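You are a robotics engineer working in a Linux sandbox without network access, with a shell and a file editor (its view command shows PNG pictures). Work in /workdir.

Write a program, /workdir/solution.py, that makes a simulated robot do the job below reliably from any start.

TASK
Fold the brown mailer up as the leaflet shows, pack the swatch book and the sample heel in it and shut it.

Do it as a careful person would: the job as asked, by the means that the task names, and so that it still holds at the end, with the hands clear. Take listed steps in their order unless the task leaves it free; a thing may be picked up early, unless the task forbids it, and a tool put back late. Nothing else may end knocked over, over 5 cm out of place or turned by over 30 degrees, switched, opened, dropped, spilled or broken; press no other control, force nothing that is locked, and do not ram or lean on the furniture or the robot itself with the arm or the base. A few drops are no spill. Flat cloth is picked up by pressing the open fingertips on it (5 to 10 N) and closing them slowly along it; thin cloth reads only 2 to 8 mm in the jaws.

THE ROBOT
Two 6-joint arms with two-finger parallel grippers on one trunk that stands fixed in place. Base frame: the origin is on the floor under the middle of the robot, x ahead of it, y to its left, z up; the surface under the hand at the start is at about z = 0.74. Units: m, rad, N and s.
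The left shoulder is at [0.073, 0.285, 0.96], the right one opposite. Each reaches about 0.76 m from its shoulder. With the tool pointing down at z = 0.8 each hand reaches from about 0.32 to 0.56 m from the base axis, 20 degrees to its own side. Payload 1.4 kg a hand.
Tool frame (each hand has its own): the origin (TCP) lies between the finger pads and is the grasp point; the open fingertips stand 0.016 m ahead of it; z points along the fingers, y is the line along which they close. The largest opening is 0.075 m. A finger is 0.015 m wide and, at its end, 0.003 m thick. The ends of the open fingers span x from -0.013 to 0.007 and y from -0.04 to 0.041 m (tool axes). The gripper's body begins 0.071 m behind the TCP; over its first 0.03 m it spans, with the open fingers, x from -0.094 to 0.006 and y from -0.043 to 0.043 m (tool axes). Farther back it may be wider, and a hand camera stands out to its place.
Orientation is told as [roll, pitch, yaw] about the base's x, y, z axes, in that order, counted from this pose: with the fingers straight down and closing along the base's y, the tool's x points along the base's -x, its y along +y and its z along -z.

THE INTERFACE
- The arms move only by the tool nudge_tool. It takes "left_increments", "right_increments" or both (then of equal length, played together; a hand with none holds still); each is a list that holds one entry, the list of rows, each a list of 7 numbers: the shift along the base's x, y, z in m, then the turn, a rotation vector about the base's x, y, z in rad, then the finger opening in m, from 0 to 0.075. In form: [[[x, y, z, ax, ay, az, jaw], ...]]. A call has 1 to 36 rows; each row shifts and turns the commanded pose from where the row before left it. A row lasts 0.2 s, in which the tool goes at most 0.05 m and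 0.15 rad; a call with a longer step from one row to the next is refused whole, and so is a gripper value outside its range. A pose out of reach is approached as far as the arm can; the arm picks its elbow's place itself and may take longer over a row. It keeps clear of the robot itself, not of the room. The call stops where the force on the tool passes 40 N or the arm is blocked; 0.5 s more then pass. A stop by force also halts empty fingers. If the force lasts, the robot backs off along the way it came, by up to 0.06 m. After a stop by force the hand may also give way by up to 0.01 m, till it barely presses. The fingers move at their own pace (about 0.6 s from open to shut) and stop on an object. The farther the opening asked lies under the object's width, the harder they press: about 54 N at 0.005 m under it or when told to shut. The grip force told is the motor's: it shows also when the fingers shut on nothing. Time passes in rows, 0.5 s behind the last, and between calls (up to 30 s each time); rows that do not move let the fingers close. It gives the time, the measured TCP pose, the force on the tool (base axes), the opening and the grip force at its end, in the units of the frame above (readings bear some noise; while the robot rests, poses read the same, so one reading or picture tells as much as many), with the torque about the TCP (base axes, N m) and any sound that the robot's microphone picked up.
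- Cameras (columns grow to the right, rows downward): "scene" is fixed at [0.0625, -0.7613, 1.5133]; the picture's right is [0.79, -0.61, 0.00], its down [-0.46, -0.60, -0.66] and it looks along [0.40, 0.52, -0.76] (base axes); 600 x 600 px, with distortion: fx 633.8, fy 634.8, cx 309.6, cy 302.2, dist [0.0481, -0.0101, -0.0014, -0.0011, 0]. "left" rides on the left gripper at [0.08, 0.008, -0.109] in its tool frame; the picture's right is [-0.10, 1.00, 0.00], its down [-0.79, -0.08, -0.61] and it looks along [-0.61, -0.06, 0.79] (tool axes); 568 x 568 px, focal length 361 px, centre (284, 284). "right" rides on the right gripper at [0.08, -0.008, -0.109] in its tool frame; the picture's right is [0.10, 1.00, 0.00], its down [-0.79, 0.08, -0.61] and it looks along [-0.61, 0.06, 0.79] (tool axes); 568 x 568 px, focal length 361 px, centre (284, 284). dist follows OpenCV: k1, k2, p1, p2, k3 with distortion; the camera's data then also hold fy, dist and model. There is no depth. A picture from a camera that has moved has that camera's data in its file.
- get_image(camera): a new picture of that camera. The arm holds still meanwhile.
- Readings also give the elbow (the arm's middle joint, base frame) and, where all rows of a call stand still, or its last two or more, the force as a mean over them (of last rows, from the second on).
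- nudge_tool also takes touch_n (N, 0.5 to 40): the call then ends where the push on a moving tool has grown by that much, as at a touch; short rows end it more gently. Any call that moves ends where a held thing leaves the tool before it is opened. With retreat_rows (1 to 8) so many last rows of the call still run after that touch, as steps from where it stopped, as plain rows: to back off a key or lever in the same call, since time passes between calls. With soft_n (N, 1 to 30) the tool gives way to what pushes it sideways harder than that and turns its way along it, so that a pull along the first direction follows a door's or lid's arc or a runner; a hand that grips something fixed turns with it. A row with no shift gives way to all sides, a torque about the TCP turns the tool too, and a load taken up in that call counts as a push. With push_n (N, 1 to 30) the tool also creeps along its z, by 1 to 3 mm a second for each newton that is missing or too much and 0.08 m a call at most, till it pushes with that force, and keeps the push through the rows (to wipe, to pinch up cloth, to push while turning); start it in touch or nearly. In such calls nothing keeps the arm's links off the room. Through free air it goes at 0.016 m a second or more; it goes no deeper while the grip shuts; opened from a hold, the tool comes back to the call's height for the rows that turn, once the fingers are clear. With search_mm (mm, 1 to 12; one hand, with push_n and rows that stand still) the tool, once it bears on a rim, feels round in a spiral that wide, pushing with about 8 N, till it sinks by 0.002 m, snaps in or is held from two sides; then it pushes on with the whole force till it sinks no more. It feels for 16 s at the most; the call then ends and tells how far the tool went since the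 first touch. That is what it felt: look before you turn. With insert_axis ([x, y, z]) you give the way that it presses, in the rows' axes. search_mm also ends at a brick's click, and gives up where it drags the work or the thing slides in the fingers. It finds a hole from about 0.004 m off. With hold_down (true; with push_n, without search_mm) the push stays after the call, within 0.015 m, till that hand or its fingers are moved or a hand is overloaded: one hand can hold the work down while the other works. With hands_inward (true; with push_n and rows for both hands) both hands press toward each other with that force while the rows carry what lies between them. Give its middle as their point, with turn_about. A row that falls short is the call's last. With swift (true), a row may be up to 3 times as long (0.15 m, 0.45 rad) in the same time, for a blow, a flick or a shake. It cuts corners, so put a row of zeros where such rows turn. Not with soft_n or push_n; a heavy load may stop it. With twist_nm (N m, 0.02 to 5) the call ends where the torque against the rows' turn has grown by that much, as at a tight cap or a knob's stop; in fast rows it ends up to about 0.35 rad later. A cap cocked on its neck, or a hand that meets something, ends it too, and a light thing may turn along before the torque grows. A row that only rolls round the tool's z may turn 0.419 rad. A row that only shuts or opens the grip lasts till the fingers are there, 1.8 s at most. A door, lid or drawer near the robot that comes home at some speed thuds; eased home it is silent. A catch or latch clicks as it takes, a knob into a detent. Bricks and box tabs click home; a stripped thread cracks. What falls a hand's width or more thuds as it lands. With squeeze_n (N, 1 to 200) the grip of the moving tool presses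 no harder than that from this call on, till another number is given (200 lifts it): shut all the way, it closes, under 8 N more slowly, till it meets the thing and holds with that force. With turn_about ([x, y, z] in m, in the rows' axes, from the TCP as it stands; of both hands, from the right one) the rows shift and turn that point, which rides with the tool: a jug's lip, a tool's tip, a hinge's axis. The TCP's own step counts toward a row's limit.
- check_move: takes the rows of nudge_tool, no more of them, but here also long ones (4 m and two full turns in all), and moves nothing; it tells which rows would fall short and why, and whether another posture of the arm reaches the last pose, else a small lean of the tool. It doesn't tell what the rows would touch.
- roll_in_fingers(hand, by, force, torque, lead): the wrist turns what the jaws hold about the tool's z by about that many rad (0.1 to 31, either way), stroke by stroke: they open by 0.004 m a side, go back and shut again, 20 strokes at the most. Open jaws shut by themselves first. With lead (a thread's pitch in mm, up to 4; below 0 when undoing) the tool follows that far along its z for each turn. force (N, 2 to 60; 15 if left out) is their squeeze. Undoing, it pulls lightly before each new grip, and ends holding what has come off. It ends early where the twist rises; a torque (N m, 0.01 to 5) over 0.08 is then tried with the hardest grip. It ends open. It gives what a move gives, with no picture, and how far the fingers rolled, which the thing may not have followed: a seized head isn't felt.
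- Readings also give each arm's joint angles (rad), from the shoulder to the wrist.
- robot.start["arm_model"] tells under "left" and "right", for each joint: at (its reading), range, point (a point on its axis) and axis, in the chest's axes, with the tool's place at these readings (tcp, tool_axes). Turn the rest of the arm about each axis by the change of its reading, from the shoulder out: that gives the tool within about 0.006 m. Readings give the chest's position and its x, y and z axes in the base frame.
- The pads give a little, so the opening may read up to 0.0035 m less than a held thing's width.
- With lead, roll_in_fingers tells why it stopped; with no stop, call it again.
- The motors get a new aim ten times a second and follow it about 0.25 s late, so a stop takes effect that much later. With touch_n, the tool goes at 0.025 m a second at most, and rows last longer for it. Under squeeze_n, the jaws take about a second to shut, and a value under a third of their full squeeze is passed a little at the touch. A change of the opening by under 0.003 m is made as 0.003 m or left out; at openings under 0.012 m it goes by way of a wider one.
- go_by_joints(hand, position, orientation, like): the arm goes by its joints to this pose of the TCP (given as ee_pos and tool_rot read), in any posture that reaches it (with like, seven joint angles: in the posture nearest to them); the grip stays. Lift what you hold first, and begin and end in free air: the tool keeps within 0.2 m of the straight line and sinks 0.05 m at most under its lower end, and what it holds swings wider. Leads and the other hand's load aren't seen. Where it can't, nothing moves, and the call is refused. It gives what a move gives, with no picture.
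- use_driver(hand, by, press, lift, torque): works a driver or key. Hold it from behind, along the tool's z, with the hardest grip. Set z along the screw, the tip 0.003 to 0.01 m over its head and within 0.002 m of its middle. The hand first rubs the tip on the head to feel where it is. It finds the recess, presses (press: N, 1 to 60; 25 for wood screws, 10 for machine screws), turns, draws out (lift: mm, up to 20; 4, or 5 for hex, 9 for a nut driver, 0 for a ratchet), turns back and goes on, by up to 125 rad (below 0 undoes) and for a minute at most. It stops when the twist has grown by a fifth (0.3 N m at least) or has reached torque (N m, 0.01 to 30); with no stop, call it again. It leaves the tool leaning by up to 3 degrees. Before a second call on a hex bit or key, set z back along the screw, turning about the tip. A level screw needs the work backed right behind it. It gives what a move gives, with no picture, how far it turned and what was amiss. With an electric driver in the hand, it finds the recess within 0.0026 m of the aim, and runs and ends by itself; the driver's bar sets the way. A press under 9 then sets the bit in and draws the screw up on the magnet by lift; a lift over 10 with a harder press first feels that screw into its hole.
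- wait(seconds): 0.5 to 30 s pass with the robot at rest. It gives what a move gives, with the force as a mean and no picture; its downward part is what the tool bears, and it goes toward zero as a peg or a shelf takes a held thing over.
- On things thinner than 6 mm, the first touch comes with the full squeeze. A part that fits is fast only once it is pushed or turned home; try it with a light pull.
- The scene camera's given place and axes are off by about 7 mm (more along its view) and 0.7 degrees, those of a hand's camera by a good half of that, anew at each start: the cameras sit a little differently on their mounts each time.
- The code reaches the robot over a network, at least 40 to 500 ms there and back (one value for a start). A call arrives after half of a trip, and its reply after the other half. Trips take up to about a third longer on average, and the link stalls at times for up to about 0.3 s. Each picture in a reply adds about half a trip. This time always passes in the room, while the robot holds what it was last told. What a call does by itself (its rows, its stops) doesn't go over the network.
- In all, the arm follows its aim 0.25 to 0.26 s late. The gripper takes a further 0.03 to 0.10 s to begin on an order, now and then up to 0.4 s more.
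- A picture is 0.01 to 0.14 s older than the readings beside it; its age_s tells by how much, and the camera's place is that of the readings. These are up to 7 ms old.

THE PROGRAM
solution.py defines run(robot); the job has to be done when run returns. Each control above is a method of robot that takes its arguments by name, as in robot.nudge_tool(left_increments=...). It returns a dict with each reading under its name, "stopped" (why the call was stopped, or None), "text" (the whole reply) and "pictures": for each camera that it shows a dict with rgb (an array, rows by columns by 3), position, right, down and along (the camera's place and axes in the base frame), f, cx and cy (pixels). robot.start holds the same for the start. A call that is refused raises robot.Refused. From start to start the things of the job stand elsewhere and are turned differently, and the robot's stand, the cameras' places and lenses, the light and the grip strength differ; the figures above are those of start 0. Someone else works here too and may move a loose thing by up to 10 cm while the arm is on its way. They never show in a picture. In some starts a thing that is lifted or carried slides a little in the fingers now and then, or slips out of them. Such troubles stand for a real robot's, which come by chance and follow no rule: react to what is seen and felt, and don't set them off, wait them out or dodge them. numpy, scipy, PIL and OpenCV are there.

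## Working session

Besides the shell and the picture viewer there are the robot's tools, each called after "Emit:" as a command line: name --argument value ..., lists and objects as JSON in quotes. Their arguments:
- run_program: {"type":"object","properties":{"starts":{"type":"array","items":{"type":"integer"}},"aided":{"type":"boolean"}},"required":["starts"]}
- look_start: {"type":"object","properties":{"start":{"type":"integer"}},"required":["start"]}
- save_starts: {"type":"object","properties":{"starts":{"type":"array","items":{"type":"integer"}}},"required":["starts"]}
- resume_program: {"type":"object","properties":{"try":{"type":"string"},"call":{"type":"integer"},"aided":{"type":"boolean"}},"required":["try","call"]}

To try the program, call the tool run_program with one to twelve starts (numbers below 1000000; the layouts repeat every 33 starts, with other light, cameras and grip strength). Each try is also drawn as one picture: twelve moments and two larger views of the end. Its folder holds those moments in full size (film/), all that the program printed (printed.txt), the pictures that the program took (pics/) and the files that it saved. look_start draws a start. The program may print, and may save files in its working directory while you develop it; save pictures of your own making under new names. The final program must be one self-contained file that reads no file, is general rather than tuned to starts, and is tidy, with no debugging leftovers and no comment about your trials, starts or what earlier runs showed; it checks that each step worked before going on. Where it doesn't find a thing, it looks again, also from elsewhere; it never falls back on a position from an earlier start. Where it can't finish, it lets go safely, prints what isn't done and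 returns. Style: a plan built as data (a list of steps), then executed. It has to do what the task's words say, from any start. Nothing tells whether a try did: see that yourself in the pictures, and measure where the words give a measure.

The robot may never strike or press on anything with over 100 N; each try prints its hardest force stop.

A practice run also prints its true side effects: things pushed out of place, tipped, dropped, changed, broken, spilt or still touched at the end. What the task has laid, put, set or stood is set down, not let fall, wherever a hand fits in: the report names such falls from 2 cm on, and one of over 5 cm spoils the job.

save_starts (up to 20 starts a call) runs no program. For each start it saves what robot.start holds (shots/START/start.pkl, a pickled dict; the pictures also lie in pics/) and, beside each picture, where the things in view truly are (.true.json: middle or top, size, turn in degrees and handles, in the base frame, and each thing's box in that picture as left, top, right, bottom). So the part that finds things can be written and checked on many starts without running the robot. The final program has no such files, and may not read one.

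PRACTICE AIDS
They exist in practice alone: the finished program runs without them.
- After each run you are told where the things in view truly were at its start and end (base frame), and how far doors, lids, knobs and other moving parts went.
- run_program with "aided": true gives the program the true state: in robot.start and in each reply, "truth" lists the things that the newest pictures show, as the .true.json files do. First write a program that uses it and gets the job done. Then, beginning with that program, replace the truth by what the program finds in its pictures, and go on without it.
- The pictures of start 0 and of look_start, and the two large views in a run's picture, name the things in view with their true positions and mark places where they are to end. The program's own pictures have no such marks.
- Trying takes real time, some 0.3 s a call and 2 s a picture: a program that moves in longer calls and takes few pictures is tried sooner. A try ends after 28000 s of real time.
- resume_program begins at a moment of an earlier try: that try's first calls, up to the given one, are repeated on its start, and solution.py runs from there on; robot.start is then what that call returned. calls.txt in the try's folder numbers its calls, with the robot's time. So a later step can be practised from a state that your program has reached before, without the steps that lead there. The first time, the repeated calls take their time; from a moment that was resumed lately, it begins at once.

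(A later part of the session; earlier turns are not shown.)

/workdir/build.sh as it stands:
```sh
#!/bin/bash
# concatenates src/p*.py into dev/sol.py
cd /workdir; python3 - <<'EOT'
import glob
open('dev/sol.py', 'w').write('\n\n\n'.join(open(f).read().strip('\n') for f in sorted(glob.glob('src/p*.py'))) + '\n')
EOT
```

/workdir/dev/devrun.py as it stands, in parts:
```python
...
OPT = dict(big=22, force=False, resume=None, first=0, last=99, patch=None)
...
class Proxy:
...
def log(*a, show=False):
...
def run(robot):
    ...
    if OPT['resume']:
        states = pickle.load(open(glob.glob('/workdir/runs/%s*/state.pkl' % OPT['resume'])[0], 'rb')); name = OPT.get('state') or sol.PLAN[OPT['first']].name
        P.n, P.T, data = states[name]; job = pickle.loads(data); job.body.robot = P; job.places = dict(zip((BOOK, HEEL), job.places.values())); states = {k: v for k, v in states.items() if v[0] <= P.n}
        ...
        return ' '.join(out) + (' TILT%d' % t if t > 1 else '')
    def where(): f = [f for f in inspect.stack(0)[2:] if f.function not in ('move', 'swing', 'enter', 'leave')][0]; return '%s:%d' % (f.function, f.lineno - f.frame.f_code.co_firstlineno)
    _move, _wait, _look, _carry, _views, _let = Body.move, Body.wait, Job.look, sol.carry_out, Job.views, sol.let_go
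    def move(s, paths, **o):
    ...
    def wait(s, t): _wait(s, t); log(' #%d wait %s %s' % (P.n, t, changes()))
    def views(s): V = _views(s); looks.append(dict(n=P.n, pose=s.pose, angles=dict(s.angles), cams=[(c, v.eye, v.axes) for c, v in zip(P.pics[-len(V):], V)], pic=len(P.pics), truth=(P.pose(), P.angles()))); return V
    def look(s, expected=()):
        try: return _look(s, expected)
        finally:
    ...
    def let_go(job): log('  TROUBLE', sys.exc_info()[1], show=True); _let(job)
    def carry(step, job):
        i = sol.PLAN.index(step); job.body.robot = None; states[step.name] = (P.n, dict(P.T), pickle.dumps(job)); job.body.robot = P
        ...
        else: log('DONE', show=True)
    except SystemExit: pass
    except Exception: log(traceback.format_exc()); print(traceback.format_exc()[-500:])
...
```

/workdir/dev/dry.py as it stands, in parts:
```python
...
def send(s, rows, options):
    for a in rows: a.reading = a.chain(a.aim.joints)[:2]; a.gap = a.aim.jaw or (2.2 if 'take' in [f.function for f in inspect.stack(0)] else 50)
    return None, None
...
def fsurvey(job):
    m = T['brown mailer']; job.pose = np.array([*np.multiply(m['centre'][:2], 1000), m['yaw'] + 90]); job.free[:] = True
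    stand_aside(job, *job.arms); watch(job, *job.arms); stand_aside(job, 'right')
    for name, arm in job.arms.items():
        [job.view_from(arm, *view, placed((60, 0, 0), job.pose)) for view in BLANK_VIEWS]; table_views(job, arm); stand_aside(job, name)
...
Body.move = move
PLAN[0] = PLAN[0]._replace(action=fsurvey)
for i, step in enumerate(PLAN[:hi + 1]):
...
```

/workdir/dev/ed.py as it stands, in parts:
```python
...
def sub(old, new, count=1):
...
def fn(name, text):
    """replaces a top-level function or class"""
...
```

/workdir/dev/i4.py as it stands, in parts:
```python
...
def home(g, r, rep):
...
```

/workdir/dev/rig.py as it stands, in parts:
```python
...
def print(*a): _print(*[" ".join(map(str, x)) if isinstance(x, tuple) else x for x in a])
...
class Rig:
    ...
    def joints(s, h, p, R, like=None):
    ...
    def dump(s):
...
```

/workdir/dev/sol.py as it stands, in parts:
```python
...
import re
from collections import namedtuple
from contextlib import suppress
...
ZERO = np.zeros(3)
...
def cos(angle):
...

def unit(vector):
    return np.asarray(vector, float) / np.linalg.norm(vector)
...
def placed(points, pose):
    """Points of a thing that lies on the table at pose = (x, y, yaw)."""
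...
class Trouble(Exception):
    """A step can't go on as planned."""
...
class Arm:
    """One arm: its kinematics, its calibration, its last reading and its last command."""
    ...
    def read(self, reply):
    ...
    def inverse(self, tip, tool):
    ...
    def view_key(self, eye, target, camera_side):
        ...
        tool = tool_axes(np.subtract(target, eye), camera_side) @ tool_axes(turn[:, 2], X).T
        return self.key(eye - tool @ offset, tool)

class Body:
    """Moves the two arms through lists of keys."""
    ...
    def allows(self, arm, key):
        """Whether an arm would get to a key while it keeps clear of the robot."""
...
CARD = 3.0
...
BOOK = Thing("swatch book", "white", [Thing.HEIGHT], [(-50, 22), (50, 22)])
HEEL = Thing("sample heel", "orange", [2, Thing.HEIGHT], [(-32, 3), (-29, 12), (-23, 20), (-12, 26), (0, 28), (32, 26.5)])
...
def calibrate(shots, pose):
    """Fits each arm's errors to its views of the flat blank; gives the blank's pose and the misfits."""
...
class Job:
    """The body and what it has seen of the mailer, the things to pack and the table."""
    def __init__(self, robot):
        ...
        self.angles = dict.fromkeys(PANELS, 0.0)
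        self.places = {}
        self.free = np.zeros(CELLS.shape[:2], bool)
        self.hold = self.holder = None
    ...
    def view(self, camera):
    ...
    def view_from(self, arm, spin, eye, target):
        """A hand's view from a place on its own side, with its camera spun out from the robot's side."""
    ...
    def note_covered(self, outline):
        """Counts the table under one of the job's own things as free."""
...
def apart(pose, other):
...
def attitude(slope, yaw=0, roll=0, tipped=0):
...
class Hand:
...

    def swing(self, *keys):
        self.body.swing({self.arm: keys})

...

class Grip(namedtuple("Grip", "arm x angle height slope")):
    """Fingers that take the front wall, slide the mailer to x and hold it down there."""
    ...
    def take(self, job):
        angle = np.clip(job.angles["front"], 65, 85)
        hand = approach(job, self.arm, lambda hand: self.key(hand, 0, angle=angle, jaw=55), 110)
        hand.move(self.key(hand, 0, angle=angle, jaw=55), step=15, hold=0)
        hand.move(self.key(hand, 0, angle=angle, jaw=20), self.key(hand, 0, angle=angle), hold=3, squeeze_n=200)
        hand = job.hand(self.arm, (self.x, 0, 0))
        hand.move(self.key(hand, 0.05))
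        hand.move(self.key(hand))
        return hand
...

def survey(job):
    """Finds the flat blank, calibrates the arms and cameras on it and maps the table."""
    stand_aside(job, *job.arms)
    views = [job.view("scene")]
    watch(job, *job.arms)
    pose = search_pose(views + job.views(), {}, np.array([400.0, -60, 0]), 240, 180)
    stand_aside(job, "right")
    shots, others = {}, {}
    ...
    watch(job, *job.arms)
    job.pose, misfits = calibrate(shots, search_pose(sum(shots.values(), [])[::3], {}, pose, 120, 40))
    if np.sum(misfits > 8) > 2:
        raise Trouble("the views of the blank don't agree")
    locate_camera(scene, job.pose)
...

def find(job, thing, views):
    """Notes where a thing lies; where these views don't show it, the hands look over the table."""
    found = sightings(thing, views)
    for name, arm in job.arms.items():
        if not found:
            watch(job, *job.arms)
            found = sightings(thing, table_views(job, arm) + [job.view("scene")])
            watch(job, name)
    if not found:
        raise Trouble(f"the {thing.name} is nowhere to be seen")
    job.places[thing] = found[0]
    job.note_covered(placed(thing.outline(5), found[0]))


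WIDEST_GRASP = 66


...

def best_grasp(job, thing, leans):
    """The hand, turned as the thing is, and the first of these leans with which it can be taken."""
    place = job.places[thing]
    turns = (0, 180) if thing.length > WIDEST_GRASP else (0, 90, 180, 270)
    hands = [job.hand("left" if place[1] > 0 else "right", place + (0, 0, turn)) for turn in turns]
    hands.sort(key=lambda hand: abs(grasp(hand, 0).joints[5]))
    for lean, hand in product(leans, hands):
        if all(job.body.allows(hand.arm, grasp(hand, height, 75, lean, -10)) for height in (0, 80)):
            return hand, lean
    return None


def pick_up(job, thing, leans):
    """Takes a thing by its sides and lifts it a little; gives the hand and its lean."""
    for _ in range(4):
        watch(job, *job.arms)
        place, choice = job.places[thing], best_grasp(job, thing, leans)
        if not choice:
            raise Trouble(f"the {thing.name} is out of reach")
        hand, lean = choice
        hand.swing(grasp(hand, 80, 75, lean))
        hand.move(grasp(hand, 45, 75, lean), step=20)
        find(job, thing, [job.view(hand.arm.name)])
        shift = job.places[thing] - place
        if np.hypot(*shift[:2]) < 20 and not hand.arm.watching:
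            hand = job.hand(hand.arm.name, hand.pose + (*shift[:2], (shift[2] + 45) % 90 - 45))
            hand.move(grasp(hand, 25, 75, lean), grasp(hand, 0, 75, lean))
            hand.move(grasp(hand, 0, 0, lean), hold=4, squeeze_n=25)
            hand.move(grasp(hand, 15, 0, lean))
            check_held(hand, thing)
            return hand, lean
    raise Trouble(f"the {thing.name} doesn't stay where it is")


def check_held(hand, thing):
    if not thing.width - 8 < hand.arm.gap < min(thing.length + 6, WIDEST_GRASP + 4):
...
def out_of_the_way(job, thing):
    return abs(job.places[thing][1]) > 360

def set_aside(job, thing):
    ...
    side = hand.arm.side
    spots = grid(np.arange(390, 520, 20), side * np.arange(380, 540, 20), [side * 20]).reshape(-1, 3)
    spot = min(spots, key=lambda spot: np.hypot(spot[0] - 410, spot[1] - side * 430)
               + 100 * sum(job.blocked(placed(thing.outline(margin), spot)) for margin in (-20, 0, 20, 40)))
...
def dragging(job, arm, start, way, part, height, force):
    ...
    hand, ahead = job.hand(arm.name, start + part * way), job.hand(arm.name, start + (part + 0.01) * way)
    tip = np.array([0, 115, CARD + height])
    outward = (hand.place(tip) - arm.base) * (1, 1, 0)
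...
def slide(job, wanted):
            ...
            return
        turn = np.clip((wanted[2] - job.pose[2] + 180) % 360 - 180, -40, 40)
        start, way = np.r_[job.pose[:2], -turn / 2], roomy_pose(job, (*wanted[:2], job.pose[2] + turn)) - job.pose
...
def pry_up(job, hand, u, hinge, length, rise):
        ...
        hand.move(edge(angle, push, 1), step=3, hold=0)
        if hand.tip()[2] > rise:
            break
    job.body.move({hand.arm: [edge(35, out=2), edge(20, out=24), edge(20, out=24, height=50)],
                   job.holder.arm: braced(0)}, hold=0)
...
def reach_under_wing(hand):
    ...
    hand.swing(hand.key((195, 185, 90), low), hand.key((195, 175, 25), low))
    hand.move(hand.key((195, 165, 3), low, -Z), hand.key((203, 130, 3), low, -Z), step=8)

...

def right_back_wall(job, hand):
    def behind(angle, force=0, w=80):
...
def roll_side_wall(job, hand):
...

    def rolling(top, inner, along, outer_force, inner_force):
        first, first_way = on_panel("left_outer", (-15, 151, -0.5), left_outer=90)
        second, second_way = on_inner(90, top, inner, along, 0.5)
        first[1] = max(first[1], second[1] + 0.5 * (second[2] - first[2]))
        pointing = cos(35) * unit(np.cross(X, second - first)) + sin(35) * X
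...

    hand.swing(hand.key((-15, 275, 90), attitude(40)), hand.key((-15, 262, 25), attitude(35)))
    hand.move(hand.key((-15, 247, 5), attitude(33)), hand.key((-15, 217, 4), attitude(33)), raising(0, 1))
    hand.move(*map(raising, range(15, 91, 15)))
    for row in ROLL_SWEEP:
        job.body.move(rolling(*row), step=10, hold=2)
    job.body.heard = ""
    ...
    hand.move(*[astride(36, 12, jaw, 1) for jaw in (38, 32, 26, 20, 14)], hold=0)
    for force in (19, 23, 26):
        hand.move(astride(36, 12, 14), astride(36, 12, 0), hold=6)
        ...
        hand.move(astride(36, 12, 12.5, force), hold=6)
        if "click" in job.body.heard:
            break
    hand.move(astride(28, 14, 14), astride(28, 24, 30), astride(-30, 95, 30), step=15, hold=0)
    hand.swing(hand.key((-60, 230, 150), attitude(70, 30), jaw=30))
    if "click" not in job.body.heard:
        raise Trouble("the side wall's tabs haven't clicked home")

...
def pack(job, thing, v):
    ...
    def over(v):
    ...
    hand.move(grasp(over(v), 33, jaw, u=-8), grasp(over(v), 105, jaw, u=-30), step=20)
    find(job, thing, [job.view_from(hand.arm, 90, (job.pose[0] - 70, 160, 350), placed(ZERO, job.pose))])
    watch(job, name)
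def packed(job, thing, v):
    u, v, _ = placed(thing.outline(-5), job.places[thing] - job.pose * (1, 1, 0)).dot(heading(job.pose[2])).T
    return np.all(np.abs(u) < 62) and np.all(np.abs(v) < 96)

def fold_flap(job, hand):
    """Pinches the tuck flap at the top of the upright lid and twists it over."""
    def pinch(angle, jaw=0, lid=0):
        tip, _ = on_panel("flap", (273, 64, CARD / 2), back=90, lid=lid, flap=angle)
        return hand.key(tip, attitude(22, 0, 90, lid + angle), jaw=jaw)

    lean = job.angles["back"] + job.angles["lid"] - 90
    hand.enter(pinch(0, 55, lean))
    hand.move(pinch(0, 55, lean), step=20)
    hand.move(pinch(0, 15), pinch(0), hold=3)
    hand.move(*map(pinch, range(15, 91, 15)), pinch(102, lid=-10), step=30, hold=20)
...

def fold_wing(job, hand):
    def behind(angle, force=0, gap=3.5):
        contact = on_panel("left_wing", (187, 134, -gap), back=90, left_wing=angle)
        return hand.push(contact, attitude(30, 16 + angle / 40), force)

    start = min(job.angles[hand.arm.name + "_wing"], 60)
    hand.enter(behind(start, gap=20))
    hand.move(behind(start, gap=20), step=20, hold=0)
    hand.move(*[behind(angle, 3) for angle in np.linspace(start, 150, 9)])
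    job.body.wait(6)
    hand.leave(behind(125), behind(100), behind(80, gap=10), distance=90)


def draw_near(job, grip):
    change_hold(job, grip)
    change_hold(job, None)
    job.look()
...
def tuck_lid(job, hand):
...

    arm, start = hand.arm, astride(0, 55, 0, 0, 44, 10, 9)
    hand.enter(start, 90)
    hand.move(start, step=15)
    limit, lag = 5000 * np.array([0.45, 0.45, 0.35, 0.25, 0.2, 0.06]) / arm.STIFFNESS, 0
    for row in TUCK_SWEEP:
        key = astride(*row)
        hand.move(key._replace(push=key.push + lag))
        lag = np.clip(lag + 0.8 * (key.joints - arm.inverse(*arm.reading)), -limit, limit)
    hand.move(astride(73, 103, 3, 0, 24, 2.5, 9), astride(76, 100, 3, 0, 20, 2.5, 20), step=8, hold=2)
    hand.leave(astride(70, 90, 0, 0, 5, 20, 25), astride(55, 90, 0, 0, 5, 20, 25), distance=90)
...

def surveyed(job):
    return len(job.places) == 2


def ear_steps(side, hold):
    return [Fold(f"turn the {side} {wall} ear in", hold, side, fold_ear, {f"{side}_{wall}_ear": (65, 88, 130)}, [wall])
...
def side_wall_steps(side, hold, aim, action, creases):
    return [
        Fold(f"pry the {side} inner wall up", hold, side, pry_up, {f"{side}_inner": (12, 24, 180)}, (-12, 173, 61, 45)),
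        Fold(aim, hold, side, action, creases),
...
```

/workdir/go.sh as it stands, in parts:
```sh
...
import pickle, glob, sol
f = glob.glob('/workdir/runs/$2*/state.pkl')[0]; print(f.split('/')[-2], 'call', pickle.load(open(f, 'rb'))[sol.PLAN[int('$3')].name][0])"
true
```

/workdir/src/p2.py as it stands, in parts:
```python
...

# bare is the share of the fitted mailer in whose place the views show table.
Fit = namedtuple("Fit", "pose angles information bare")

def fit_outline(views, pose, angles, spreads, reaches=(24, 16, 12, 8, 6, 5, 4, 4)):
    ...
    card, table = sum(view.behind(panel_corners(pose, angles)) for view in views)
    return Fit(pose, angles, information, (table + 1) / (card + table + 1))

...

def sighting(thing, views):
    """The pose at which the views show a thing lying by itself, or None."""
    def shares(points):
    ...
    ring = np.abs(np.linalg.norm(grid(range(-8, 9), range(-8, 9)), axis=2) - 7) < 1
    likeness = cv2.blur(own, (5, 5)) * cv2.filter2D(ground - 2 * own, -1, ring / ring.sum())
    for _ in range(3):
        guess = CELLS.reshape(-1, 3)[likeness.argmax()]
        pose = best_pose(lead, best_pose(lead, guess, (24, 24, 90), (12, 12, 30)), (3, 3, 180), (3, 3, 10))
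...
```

```bash
cd /workdir/dev && cp -r ../src ../src_093 && python3 - <<'EOT'
from ed import *
# ---- vision
fn('View.on_level', '')
sub('def sighting(thing, views):\n    """The pose at which the views show a thing lying by itself, or None."""',
    'def sighting(thing, views, free):\n    """The pose at which the views show a thing lying by itself amid free table, or None."""')
sub('''ring / ring.sum())
''', '''ring / ring.sum())
    likeness *= cv2.blur(free.astype(float), ring.shape) > 0.45
''')
sub('''# bare is the share of the fitted mailer in whose place the views show table.
Fit = namedtuple("Fit", "pose angles information bare")''', '''# bare is the share of the fitted mailer in whose place the views show table.
Fit = namedtuple("Fit", "pose angles information agreement bare")''')
sub('return Fit(pose, angles, information, (table + 1)', 'return Fit(pose, angles, information, card - table, (table + 1)')
sub('return self.key(eye - tool @ offset, tool)', 'return self.key(eye - tool @ offset, tool, 75)')
fn('Job.look', '''
    def look(self, expected=(), shares=(1,)):
        """Sees anew where the mailer is and how it is folded; gives how far it has moved.

        Creases that were worked on may have gone any of these shares of the way to their expected angles.
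        """
        views, expected = self.views(), dict(expected)
        guesses = [{name: angle + share * (expected.get(name, angle) - angle) for name, angle in self.angles.items()}
                   for share in shares]

        def best_fit(pose, *rivals):
            fits = [fit_mailer(views, pose, angles, expected) for angles in guesses]
            return max(*rivals, *fits, fits[0], key=lambda fit: fit.agreement)

        fit = best_fit(self.pose)
        for bare, reach, turn in ((0.02, 120, 40), (0.1, 320, 180)):
            if fit.bare > bare:
                fit = best_fit(search_pose(views, guesses[0], self.pose, reach, turn), fit)
        if fit.bare > 0.2:
            raise Trouble("the mailer doesn't look as it should")
        moved = apart(fit.pose, self.pose)
        self.pose, self.angles = np.r_[fit.pose[:2], wrapped(fit.pose[2])], fit.angles
        return moved
''')
sub('''            fits = [fit_mailer(views, pose, angles, expected) for angles in guesses]
            return max(*rivals, *fits, fits[0], key=lambda fit: fit.agreement)
''', '''            fits = [fit_mailer(views, pose, angles, expected) for angles in guesses]
            return max([*rivals, *fits], key=lambda fit: fit.agreement)
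''')
sub('''def unit(vector):''', '''def wrapped(angle, period=360):
    return (angle + period / 2) % period - period / 2


def unit(vector):''')
sub('turn = np.clip((wanted[2] - job.pose[2] + 180) % 360 - 180, -40, 40)', 'turn = np.clip(wrapped(wanted[2] - job.pose[2]), -40, 40)')
sub('''        self.places = {}
''', '''        self.clicked = set()
        self.places = {}
''')
# ---- survey, find, pick
sub('''    views = [job.view("scene")]
    watch(job, *job.arms)
    pose = search_pose(views + job.views(), {}, np.array([400.0, -60, 0]), 240, 180)
''', '''    before = job.view("scene")
    watch(job, *job.arms)
    pose = search_pose([before] + job.views(), {}, np.array([400.0, -60, 0]), 240, 180)
''')
sub('''    job.pose, misfits = calibrate(shots, search_pose(sum(shots.values(), [])[::3], {}, pose, 120, 40))
    if np.sum(misfits > 8) > 2:
''', '''    if apart(*[search_pose([view], {}, pose, 120, 40) for view in (before, scene)]) > 20:
        raise Trouble("the blank has been moved meanwhile")
    job.pose, misfits = calibrate(shots, search_pose(sum(shots.values(), [])[::3], {}, pose, 120, 40))
    if np.sum(misfits > 12) > 4:
''')
fn('find', '''
def find(job, thing, views):
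    """Notes where a thing lies; where these views don't show it, the hands look over the table."""
    place = sighting(thing, views, job.free)
    for arm in sorted(job.arms.values(), key=lambda arm: -arm.side * job.places.get(thing, ZERO)[1]):
        if place is None:
            watch(job, *job.arms)
            place = sighting(thing, table_views(job, arm) + [job.view("scene")], job.free)
            if place is None:
                place = sighting(thing, [mailer_view(job, arm)], job.free)
            watch(job, arm.name)
    if place is None:
        raise Trouble(f"the {thing.name} is nowhere to be seen")
    job.places[thing] = place
    job.note_covered(placed(thing.outline(5), place))
''')
sub('''def survey(job):''', '''def mailer_view(job, arm):
    return job.view_from(arm, 90, (min(job.pose[0], 465) - 70, 160, 350), placed(ZERO, job.pose))


def survey(job):''')
sub('[job.view_from(hand.arm, 90, (job.pose[0] - 70, 160, 350), placed(ZERO, job.pose))]', '[mailer_view(job, hand.arm)]')
fn('best_grasp', '''
def best_grasp(job, thing, leans):
    """The hand, turned as the thing is, and the first of these leans with which it can be taken."""
    place = job.places[thing]
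    turns = (0, 180) if thing.length > WIDEST_GRASP else (0, 90, 180, 270)
    hands = {turn: job.hand("left" if place[1] > 0 else "right", place + (0, 0, turn)) for turn in turns}
    turns = sorted(turns, key=lambda turn: abs(grasp(hands[turn], 0).joints[5]) + turn % 180 / 150)
    for lean, hand in product(leans, map(hands.get, turns)):
        if all(job.body.allows(hand.arm, grasp(hand, height, 75, lean, -10)) for height in (0, 80)):
            return hand, lean
    return None
''')
fn('pick_up', '''
def pick_up(job, thing, leans):
    """Takes a thing by its sides and lifts it a little; gives the hand and its lean."""
    for _ in range(5):
        place, choice = job.places[thing], best_grasp(job, thing, leans)
        if not choice:
            raise Trouble(f"the {thing.name} is out of reach")
        hand, lean = choice
        hand.swing(grasp(hand, 80, 75, lean))
        hand.move(grasp(hand, 45, 75, lean), step=20)
        find(job, thing, [job.view(hand.arm.name)])
        shift = job.places[thing] - place
        if np.hypot(*shift[:2]) < 15 and abs(wrapped(shift[2], 180)) < 20 and not hand.arm.watching:
            hand = job.hand(hand.arm.name, hand.pose + (*shift[:2], wrapped(shift[2], 180)))
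            hand.follow(grasp(hand, 30, 75, lean), grasp(hand, 0, 75, lean))
            hand.move(grasp(hand, 0, 0, lean), hold=4, squeeze_n=25)
            hand.move(grasp(hand, 15, 0, lean))
            check_held(hand, thing)
            return hand, lean
        hand.move(grasp(hand, 80, 75, lean), step=20, hold=0)
        watch(job, *job.arms)
    raise Trouble(f"the {thing.name} doesn't stay where it is")
''')
sub('''        hand.move(grasp(hand, 80, 75, lean), step=20, hold=0)
        watch(job, *job.arms)
''', '''        watch(job, *job.arms)
''')
sub('return abs(job.places[thing][1]) > 360', 'return abs(job.places[thing][1]) > 345 and job.places[thing][0] < 540')
sub('side * np.arange(380, 540, 20), [side * 20])', 'side * np.arange(360, 540, 20), [side * 10])')
sub('thing.outline(-5), job.places[thing] - job.pose', 'thing.outline(-10), job.places[thing] - job.pose')
# ---- hands
sub('''    def swing(self, *keys):
''', '''    def follow(self, *keys):
        """Stops at each key, and makes up for how far the soft arm lags there by up to 5 N more push."""
        limit, lag = 5000 * np.array([0.45, 0.45, 0.35, 0.25, 0.2, 0.06]) / Arm.STIFFNESS, 0
        for key in keys:
            self.move(key._replace(push=key.push + lag))
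            lag = np.clip(lag + 0.8 * (key.joints - self.arm.inverse(*self.arm.reading)), -limit, limit)

    def swing(self, *keys):
''')
sub('angle = np.clip(job.angles["front"], 65, 85)', 'angle = self.angle if job.clicked else np.clip(job.angles["front"], 65, 80)')
sub('''hold=3, squeeze_n=200)
        hand = job.hand(self.arm, (self.x, 0, 0))
''', '''hold=3, squeeze_n=200)
        check_pinched(hand, "front wall")
        hand = job.hand(self.arm, (self.x, 0, 0))
''')
sub('''class Grip(''', '''def check_pinched(hand, panel):
    if not 0.8 < hand.arm.gap < 6:
        raise Trouble(f"the {panel} isn't between the fingers")


class Grip(''')
# ---- folds
sub('''        if hand.tip()[2] > rise:
            break
''', '''        if hand.tip()[2] > rise or hand.tip()[1] < hinge + 15:
            break
    job.body.wait(1.5)
''')
sub('(-12, 173, 61, 45)', '(-12, 173, 61, 49)')
sub('{f"{side}_inner": (12, 24, 180)}', '{f"{side}_inner": (15, 24, 180)}')
sub('hand.move(hand.key((195, 165, 3), low, -Z), hand.key((203, 130, 3), low, -Z), step=8)', 'hand.move(hand.key((195, 165, 6), low), hand.key((203, 130, 6), low), step=8)')
fn('right_back_wall', '''
def on_flap(hand, flap=0, jaw=0, lid=0, back=90):
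    tip, _ = on_panel("flap", (273, 64, CARD / 2), back=back, lid=lid, flap=flap)
    return hand.key(tip, attitude(22, 0, 90, back - 90 + lid + flap), jaw=jaw)


def pinch_flap(job, hand):
    angles = {name: job.angles[name] for name in ("back", "lid", "flap")}
    hand.enter(on_flap(hand, jaw=60, **angles))
    hand.move(on_flap(hand, jaw=60, **angles), step=20)
    hand.move(on_flap(hand, jaw=15, **angles), on_flap(hand, **angles), hold=3)
    check_pinched(hand, "tuck flap")


def right_back_wall(job, hand):
    """Sets the back wall upright, with the lid as a handle."""
    pinch_flap(job, hand)
    hand.move(on_flap(hand, back=92, lid=5), hold=4)
    hand.move(on_flap(hand, back=88), hold=3)
    hand.move(on_flap(hand, back=88, jaw=40), hold=2)
    hand.leave(on_flap(hand, back=88, jaw=40))
''')
fn('fold_flap', '''
def fold_flap(job, hand):
    """Pinches the tuck flap at the top of the upright lid and twists it over."""
    pinch_flap(job, hand)
    hand.move(*[on_flap(hand, angle) for angle in np.linspace(job.angles["flap"], 90, 7)],
              on_flap(hand, 102, lid=-10), step=30, hold=20)
    hand.move(on_flap(hand, 80), on_flap(hand, 58), step=30)
    hand.move(on_flap(hand, 58, 30), hold=2)
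    hand.leave(on_flap(hand, 58, 30), distance=90)
''')
fn('fold_wing', '''
def fold_wing(job, hand):
    def behind(angle, force=0, gap=3.5):
        bend = force * cos(angle)
        contact = on_panel("left_wing", (187, 134, -gap), back=90 + 0.3 * bend, lid=2 * bend, left_wing=angle)
        return hand.push(contact, attitude(30, 16 + angle / 40), force)

    start = min(job.angles[hand.arm.name + "_wing"], 20)
    hand.enter(behind(start, gap=20))
    hand.move(behind(start, gap=20), step=20, hold=0)
    hand.follow(behind(start + 8, 3), *[behind(angle, 3) for angle in (30, 45, 65, 90, 120)], behind(148, 2.5))
    job.body.wait(6)
    if hand.tip()[0] > 52:
        raise Trouble("the finger has slipped off the wing")
    hand.leave(behind(125), behind(100), behind(80, gap=10), distance=90)
''')
sub('''    arm, start = hand.arm, astride(0, 55, 0, 0, 44, 10, 9)
    hand.enter(start, 90)
    hand.move(start, step=15)
    limit, lag = 5000 * np.array([0.45, 0.45, 0.35, 0.25, 0.2, 0.06]) / arm.STIFFNESS, 0
    for row in TUCK_SWEEP:
        key = astride(*row)
        hand.move(key._replace(push=key.push + lag))
        lag = np.clip(lag + 0.8 * (key.joints - arm.inverse(*arm.reading)), -limit, limit)
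''', '''    lid, flap = np.clip(job.angles["lid"], 0, 45), np.clip(job.angles["flap"] - 5, 55, 80)
    hand.enter(astride(lid, flap, 0, 0, 44, 10, 9), 90)
    hand.move(astride(lid, flap, 0, 0, 44, 10, 9), step=15)
    hand.follow(*[astride(*np.maximum(row, (lid - 8, flap, 0, 0, 0, 0))) for row in TUCK_SWEEP])
''')
sub('''    def rolling(top, inner, along, outer_force, inner_force):
        first, first_way = on_panel("left_outer", (-15, 151, -0.5), left_outer=90)
        second, second_way = on_inner(90, top, inner, along, 0.5)
''', '''    def rolling(top, inner, along, outer_force, inner_force, outer=90, gap=0.5):
        first, first_way = on_panel("left_outer", (-15, 151, -gap), left_outer=outer)
        second, second_way = on_inner(outer, top, inner, along, gap)
''')
sub('''    hand.swing(hand.key((-15, 275, 90), attitude(40)), hand.key((-15, 262, 25), attitude(35)))
    hand.move(hand.key((-15, 247, 5), attitude(33)), hand.key((-15, 217, 4), attitude(33)), raising(0, 1))
    hand.move(*map(raising, range(15, 91, 15)))
    for row in ROLL_SWEEP:
''', '''    half_rolled = job.angles[hand.arm.name + "_top"] + job.angles[hand.arm.name + "_inner"] > 65
    if half_rolled:
        [key] = rolling(55, 55, 13, 0, 0, min(job.angles[hand.arm.name + "_outer"], 90), 14)[hand.arm]
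        hand.enter(key)
        hand.move(key)
    else:
        hand.swing(hand.key((-15, 275, 90), attitude(40)), hand.key((-15, 262, 25), attitude(35)))
        hand.move(hand.key((-15, 247, 5), attitude(33)), hand.key((-15, 217, 5), attitude(33)), raising(0, 1))
        hand.move(*map(raising, range(15, 91, 15)))
    for row in ROLL_SWEEP[3 * half_rolled:]:
''')
sub('for force in (19, 23, 26):', 'for force in (20, 23, 26, 28):')
sub('''        if "click" in job.body.heard:
            break
''', '''        if "click" in job.body.heard:
            job.clicked.add(hand.arm.name)
            break
''')
sub('''    if "click" not in job.body.heard:
''', '''    if hand.arm.name not in job.clicked:
''')
EOT
cd .. && cat > src/p7.py <<'EOT'
# ---------------------------------------------------------------------------------------- plan

TRIES = 4


class Chore(namedtuple("Chore", "name action check arguments", defaults=[()])):
    """A step that has both hands to itself."""

    def done(self, job):
        return self.check(job, *self.arguments)

    def do(self, job):
        change_hold(job, None)
        self.action(job, *self.arguments)

    def review(self, job):
        if surveyed(job):
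            job.look()
        for thing in job.places.keys() & self.arguments:
            find(job, thing, job.views())


class Fold(namedtuple("Fold", "name hold arm action creases arguments", defaults=[()])):
    """A step in which one hand folds while the other holds; creases gives (least, usual, most) angles."""

    def done(self, job):
        return all(least <= job.angles[name] <= most for name, (least, _, most) in self.creases.items())

    def do(self, job):
        change_hold(job, self.hold)
        job.look()
        self.action(job, job.hand(self.arm), *self.arguments)
        watch(job, self.arm)
        self.review(job, [1])

    def review(self, job, shares=(0, 0.3, 0.6)):
        job.look({name: usual for name, (_, usual, _) in self.creases.items()}, shares)


class Lock(Fold):
    """A fold that is done once it has been heard to click home."""

    def done(self, job):
        return self.arm in job.clicked


def ear_steps(side, hold):
    return [Fold(f"turn the {side} {wall} ear in", hold, side, fold_ear, {f"{side}_{wall}_ear": (65, 88, 130)}, [wall])
            for wall in ("front", "back")]


def side_wall_steps(side, hold):
    return [
        Fold(f"pry the {side} inner wall up", hold, side, pry_up, {f"{side}_inner": (15, 24, 180)}, (-12, 173, 61, 49)),
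        Lock(f"roll the {side} side wall over", hold, side, roll_side_wall,
             {f"{side}_{crease}": (50, 90, 130) for crease in ("outer", "top", "inner")}),
    ]


def wing_step(side, hold):
    return Fold(f"fold the {side} lid wing", hold, side, fold_wing, {f"{side}_wing": (78, 86, 120)})


# Each stage is a list of steps. When one fails, its stage is gone through again for what isn't done.
PLAN = [
    [Chore("find the mailer, the swatch book and the sample heel", survey, surveyed),
     Chore("set the swatch book aside", set_aside, out_of_the_way, [BOOK]),
     Chore("set the sample heel aside", set_aside, out_of_the_way, [HEEL])],

    [Chore("slide the blank within reach of both hands", slide, lies_at, [(385, -10, -30)]),
     Fold("pry the right lid wing up", Press("left", (175, 30), (48, 60, 60), 24), "right", pry_up,
          {"right_wing": (16, 26, 90)}, (198, 92.6, 53.3, 35)),
     Fold("break the front wall's crease", Press("left", (-85, 30), (61, 0, 77), 24), "right", break_front_crease,
          {"front": (9, 18, 110)}),
     Fold("break the back wall's crease", Press("left", (0, 62), (59, 0, 90), 22), "right", break_back_crease,
          {"back": (25, 38, 110)})],

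    [Chore("turn the mailer square to the robot", slide, lies_at, [(400, 0, 0)]),
     Fold("fold the front wall up", Press("left", (15, 15), (55,), 24), "right", fold_front, {"front": (50, 72, 110)}),
     Fold("fold the back wall up", Press("left", (20, 200), (63, 0, 28), 26), "right", fold_back,
          {"back": (80, 95, 110), "left_back_ear": (-70, -33, 20), "right_back_ear": (-70, -33, 20)})],

    [*ear_steps("right", Grip("left", 412, 85, 20, 61)),
     *ear_steps("left", Grip("right", 412, 85, 20, 61)),
     Fold("set the back wall upright", Grip("right", 412, 85, 20, 61), "left", right_back_wall, {"back": (85, 88, 91)}),
     *side_wall_steps("left", Grip("right", 465, 87, 20, 61))],

    [Fold("bend the right lid wing back", Grip("left", 465, 90, 20, 61), "right", bend_wing_back,
          {"right_wing": (-60, -10, -1)}),
     *side_wall_steps("right", Grip("left", 465, 90, 20, 61))],

    [Chore("pack the sample heel", pack, packed, [HEEL, -30]),
     Chore("pack the swatch book", pack, packed, [BOOK, 37])],

    [Fold("fold the tuck flap", Grip("left", 465, 90, 42, 48), "right", fold_flap, {"flap": (42, 55, 110)}),
     wing_step("right", Grip("left", 465, 90, 42, 48)),
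     wing_step("left", Grip("right", 465, 90, 42, 48))],

    [Chore("draw the mailer nearer", draw_near, is_near, [Grip("right", 415, 90, 42, 48)])],

    [Fold("tuck the wings and the flap in", Backstop("left"), "right", tuck_lid,
          {"lid": (62, 72, 100), "flap": (80, 102, 130)}),
     Fold("press the lid shut", None, "right", press_lid, {"lid": (86, 90, 100), "flap": (75, 90, 130)})],
]


def attempt(step, job):
    """Does a step unless it is done; gives what stood in the way if it isn't seen to be done then."""
    problem = "it didn't come out right"
    try:
        if not step.done(job):
            step.do(job)
    except Trouble as trouble:
        problem = str(trouble)
        let_go(job)
        with suppress(Trouble):
            step.review(job)
    return None if step.done(job) else problem


def carry_out(stage, job):
    """Gives the step of a stage that keeps failing and what stands in its way, or None."""
    failures = Counter()
    while True:
        for step in stage:
            problem = attempt(step, job)
            if problem:
                break
        else:
            return None
        failures[step.name] += 1
        if failures[step.name] == TRIES:
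            return step, problem


def run(robot):
    job, steps = Job(robot), sum(PLAN, [])
    for stage in PLAN:
        failure = carry_out(stage, job)
        if failure:
            step, problem = failure
            let_go(job)
            print(f"Could not {step.name}: {problem}.")
            print("Not done:", "; ".join(later.name for later in steps[steps.index(step):]))
            return
    print("The mailer is folded, packed and shut.")
EOT
cd dev && python3 - <<'EOT'
from ed import *
sub('from collections import namedtuple', 'from collections import Counter, namedtuple')
sub('''def find(job, thing, views):''', '''def surveyed(job):
    return len(job.places) == 2


def find(job, thing, views):''')
s = open('devrun.py').read()
s = s.replace("sol.PLAN[OPT['first']].name", "sum(sol.PLAN, [])[OPT['first']].name").replace('sol.carry_out, Job.views', 'sol.attempt, Job.views')
s = s.replace("def look(s, expected=()):\n        try: return _look(s, expected)", "def look(s, expected=(), shares=(1,)):\n        try: return _look(s, expected, shares)")
s = s.replace("('move', 'swing', 'enter', 'leave')", "('move', 'swing', 'enter', 'leave', 'follow')")
a, b = s.index('    def carry(step, job):'), s.index('    except SystemExit')
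s = s[:a] + '''    STEPS = sum(sol.PLAN, []); begun = []
    def carry(step, job):
        i = [s.name for s in STEPS].index(step.name)
        if i < OPT['first'] and not begun: return None
        if step.name not in begun: job.body.robot = None; states[step.name] = (P.n, dict(P.T), pickle.dumps(job)); job.body.robot = P
        elif step.done(job): return None
        begun.append(step.name); pickle.dump(states, open('state.pkl', 'wb')); pickle.dump(looks, open('looks.pkl', 'wb'))
        if i > OPT['last']: raise SystemExit
        log('== %d %s (#%d, %.0f s)' % (i, step.name, P.n, P.clock)); problem = _carry(step, job)
        if problem: log('  MISS', i, step.name, show=True)
        return problem
    Body.move, Body.wait, Job.look, Job.views, sol.let_go, sol.attempt = move, wait, look, views, let_go, carry
    try:
        for stage in sol.PLAN:
            failure = sol.carry_out(stage, job)
            if failure: log('FAILED', failure[0].name, failure[1], show=True); _let(job); break
        else: log('DONE', show=True)
''' + s[b:]
open('devrun.py', 'w').write(s)
s = open('dry.py').read()
s = s.replace("def look(s, expected=()):", "def look(s, expected=(), shares=()):").replace("PLAN[0] = PLAN[0]._replace", "PLAN = sum(PLAN, []); PLAN[0] = PLAN[0]._replace").replace("'take' in [f.function for f in inspect.stack(0)]", "{'take', 'pinch_flap'} & {f.function for f in inspect.stack(0)}").replace("('move', 'swing', 'enter', 'leave')", "('move', 'swing', 'enter', 'leave', 'follow')")
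s += "    if 'left back ear' in step.name: job.angles['back'] = 76\n"
open('dry.py', 'w').write(s)
s = open('../go.sh').read().replace("sol.PLAN[int", "sum(sol.PLAN, [])[int"); open('../go.sh', 'w').write(s)
EOT
cd .. && ./build.sh && cd dev && time python3 dry.py 3 0 99 2>&1 | cut -c1-150
```

```text
0 find the mailer, the swatch book and the sample heel
1 set the swatch book aside
    set_aside 985  TRUNK=4
    set_aside 987  TRUNK=4
    open_a_little 970  TRUNK=4
    set_aside 988  TRUNK=0
    watch 761 swing TRUNK=10
2 set the sample heel aside
3 slide the blank within reach of both hands
    slide 1029 swing ARMS=6
    slide 1030  ARMS=7
    slide 1031  TRUNK=-1
    slide 1032  ARMS=5 TRUNK=-1
    watch 761 swing ARMS=17 TRUNK=5
4 pry the right lid wing up
    pry_up 1053  ARMS=13
    pry_up 1055  ARMS=18
5 break the front wall's crease
    watch 761 swing r f:wingR=9
6 break the back wall's crease
7 turn the mailer square to the robot
    slide 1029 swing ARMS=7 TRUNK=2
    slide 1030  ARMS=8 TRUNK=-1
    slide 1031  ARMS=19 TRUNK=-1
    slide 1032  ARMS=9 TRUNK=0
    watch 761 swing TRUNK=8
8 fold the front wall up
    take 788  l body:back=9 l body:bearL=9 l body:wingL=9
    fold_front 1098 swing TRUNK=10
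    fold_front 1099  TRUNK=10
9 fold the back wall up
    release 792  l body:back=9 l body:bearL=9 l body:wingL=9
    fold_back 1118  r body:wingR=6 TRUNK=9
10 turn the right front ear in
    take 811  TRUNK=4
    take 812  TRUNK=9
    fold_ear 1143  r body:wingR=-1 r motor:wingR=7 TRUNK=3
    fold_ear 1145  r body:wingR=-1 r motor:wingR=9 TRUNK=4
11 turn the right back ear in
    fold_ear 1143  r body:wingR=-1 r cam:front=9
    fold_ear 1145  r body:wingR=0 TRUNK=9
    watch 761 swing TRUNK=9
12 turn the left front ear in
    fold_ear 1138  TRUNK=5
    fold_ear 1143  l body:wingL=2 TRUNK=3
    fold_ear 1145  l body:wingL=2 TRUNK=4
13 turn the left back ear in
    fold_ear 1143  l body:wingL=3 l cam:front=9
    fold_ear 1145  l body:wingL=7 TRUNK=9
    watch 761 swing TRUNK=9
14 set the back wall upright
    pinch_flap 1155 swing l J4=-0.27
15 pry the left inner wall up
    take 815  r j5:lid=3 r j5:flap=2
    take 816  r j5:lid=3 r j5:flap=2
    pry_up 1055  l body:wingL=8
16 roll the left side wall over
    roll_side_wall 1221  TRUNK=9
    roll_side_wall 1221  TRUNK=9
    roll_side_wall 1223  l body:fearL=2 l arm:front=7 ARMS=15
    roll_side_wall 1224  l body:fearL=2 l arm:front=7 l arm:fearL=8 ARMS=17
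    roll_side_wall 1226  l body:fearL=2 l arm:front=7 l arm:fearL=8
    roll_side_wall 1227  l body:fearL=2 l arm:front=7 l arm:fearL=8
    roll_side_wall 1228  l body:fearL=2 l arm:front=7 l arm:fearL=8
    roll_side_wall 1232  l body:fearL=2
17 bend the right lid wing back
18 pry the right inner wall up
    pry_up 1055  r body:wingR=9
19 roll the right side wall over
    roll_side_wall 1221  TRUNK=9
    roll_side_wall 1221  TRUNK=9
    roll_side_wall 1223  r body:fearR=2 r arm:front=7 ARMS=13
    roll_side_wall 1224  r body:fearR=2 r arm:front=7 r arm:fearR=8 ARMS=13
    roll_side_wall 1226  r body:fearR=2 r arm:front=7 r arm:fearR=8
    roll_side_wall 1227  r body:fearR=2 r arm:front=7 r arm:fearR=8
    roll_side_wall 1228  r body:fearR=2 r arm:front=7 r arm:fearR=8
    roll_side_wall 1232  r body:fearR=2
20 pack the sample heel
    pack 1249  TRUNK=7
    pack 1251  TRUNK=10
21 pack the swatch book
    pick_up 948 swing TRUNK=-1
    pick_up 949  TRUNK=-1
    pick_up 954  TRUNK=0
    pick_up 954  TRUNK=0
    pick_up 955  TRUNK=3
    pick_up 956  TRUNK=0
    pack 1249  TRUNK=6
    pack 1251  TRUNK=10
22 fold the tuck flap
23 fold the right lid wing
    fold_wing 1285  r body:wingR=9
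24 fold the left lid wing
    fold_wing 1285  l body:wingL=5
25 draw the mailer nearer
26 tuck the wings and the flap in
    take 1311  l body:back=3 l body:lid=3 l body:bearL=4 l body:wingL=3 l body:outerL=5 l body:topL=8 l body:innerL=9
27 press the lid shut
    release 1315  l body:back=3 l body:lid=3 l body:bearL=4 l body:outerL=5 l body:topL=8 l body:innerL=9 l body:wingL=3
real	0m14.454s
user	0m14.573s
sys	0m0.036s
```

```bash
cd /workdir/dev && python3 - <<'EOT'
from ed import *
sub('attitude(22, 0, 90, back - 90 + lid + flap)', 'attitude(22, 0, 90, max(back - 90 + lid + flap, 0))')
sub('[side * 10])', '[side * 20])')
sub('spot[0] - 410, spot[1]', 'spot[0] - 430, spot[1]')
s = open('dry.py').read()
s += "    if 'front wall up' in step.name and len(sys.argv) > 4: job.pose = job.pose + (20, 10, 5); print('extra slide'); PLAN[7].do(job)\n"
open('dry.py', 'w').write(s)
EOT
cd .. && ./build.sh && cd dev && python3 dry.py 3 8 8 x 2>&1 | cut -c1-150;  python3 dry.py 3 14 14 | cut -c1-150; python3 dry.py 3 21 21; python3 -m pyflakes sol.py 2>&1 | head
```

```text
8 fold the front wall up
    take 788  l body:back=9 l body:bearL=9 l body:wingL=9
    fold_front 1098 swing TRUNK=10
    fold_front 1099  TRUNK=10
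extra slide
    slide 1029 swing ARMS=0
    slide 1030  ARMS=0 TRUNK=9
    slide 1031  ARMS=15 TRUNK=-1
    slide 1032  ARMS=0 TRUNK=3
    watch 761 swing ARMS=2
14 set the back wall upright
21 pack the swatch book
    pack 1249  TRUNK=7
    pack 1251  TRUNK=10
python3.13: No module named pyflakes
```

```bash
cd /workdir/dev && python3 - <<'EOT'
from ed import *
sub('tip = np.array([0, 115, CARD + height])', 'tip = np.array([0, 135 if abs(wrapped(job.pose[2] - start[2], 180)) < 25 else 115, CARD + height])')
EOT
cd .. && ./go.sh 99 && cd dev && for s in 3 21 14 20; do python3 dry.py $s 1 3 2>&1 | cut -c1-150; done
```

```text
1 set the swatch book aside
2 set the sample heel aside
3 slide the blank within reach of both hands
    slide 1029 swing ARMS=6
    slide 1030  ARMS=7
    slide 1031  TRUNK=-1
    slide 1032  ARMS=5 TRUNK=-1
    watch 761 swing ARMS=17 TRUNK=5
1 set the swatch book aside
2 set the sample heel aside
3 slide the blank within reach of both hands
    slide 1031  TRUNK=-1
    slide 1032  ARMS=13 TRUNK=-1
    watch 761 swing TRUNK=3
    slide 1029 swing ARMS=13 TRUNK=2
    slide 1030  ARMS=15 TRUNK=0
    slide 1031  ARMS=19 TRUNK=-1
    slide 1032  ARMS=13 TRUNK=-1
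    watch 761 swing TRUNK=3
    slide 1029 swing TRUNK=0
    slide 1030  TRUNK=-1
    slide 1031  TRUNK=-1
    slide 1032  TRUNK=-1
    watch 761 swing TRUNK=3
1 set the swatch book aside
    pick_up 948 swing TRUNK=-1
    pick_up 949  TRUNK=-1
    pick_up 954  TRUNK=-1
    pick_up 954  TRUNK=-1
    pick_up 955  TRUNK=-1
    pick_up 956  TRUNK=-1
    set_aside 985  TRUNK=-1
2 set the sample heel aside
    pick_up 948 swing r J3=-0.06
    pick_up 949  r J3=-0.06
    pick_up 954  r J3=-0.06
    pick_up 954  r J3=-0.06
    pick_up 955  r J3=-0.06
    pick_up 956  r J3=-0.06
3 slide the blank within reach of both hands
    slide 1029 swing TRUNK=2
    slide 1030  TRUNK=-1
    slide 1031  TRUNK=-1
    slide 1032  TRUNK=-1
    watch 761 swing TRUNK=4
    slide 1029 swing TRUNK=2
    slide 1030  TRUNK=-1
    slide 1031  TRUNK=-1
    slide 1032  TRUNK=-1
    watch 761 swing TRUNK=3
1 set the swatch book aside
2 set the sample heel aside
3 slide the blank within reach of both hands
    slide 1029 swing ARMS=10
    slide 1030  ARMS=11 TRUNK=10
    slide 1031  TRUNK=-1
    slide 1032  ARMS=13 TRUNK=-1
    watch 761 swing TRUNK=3
```

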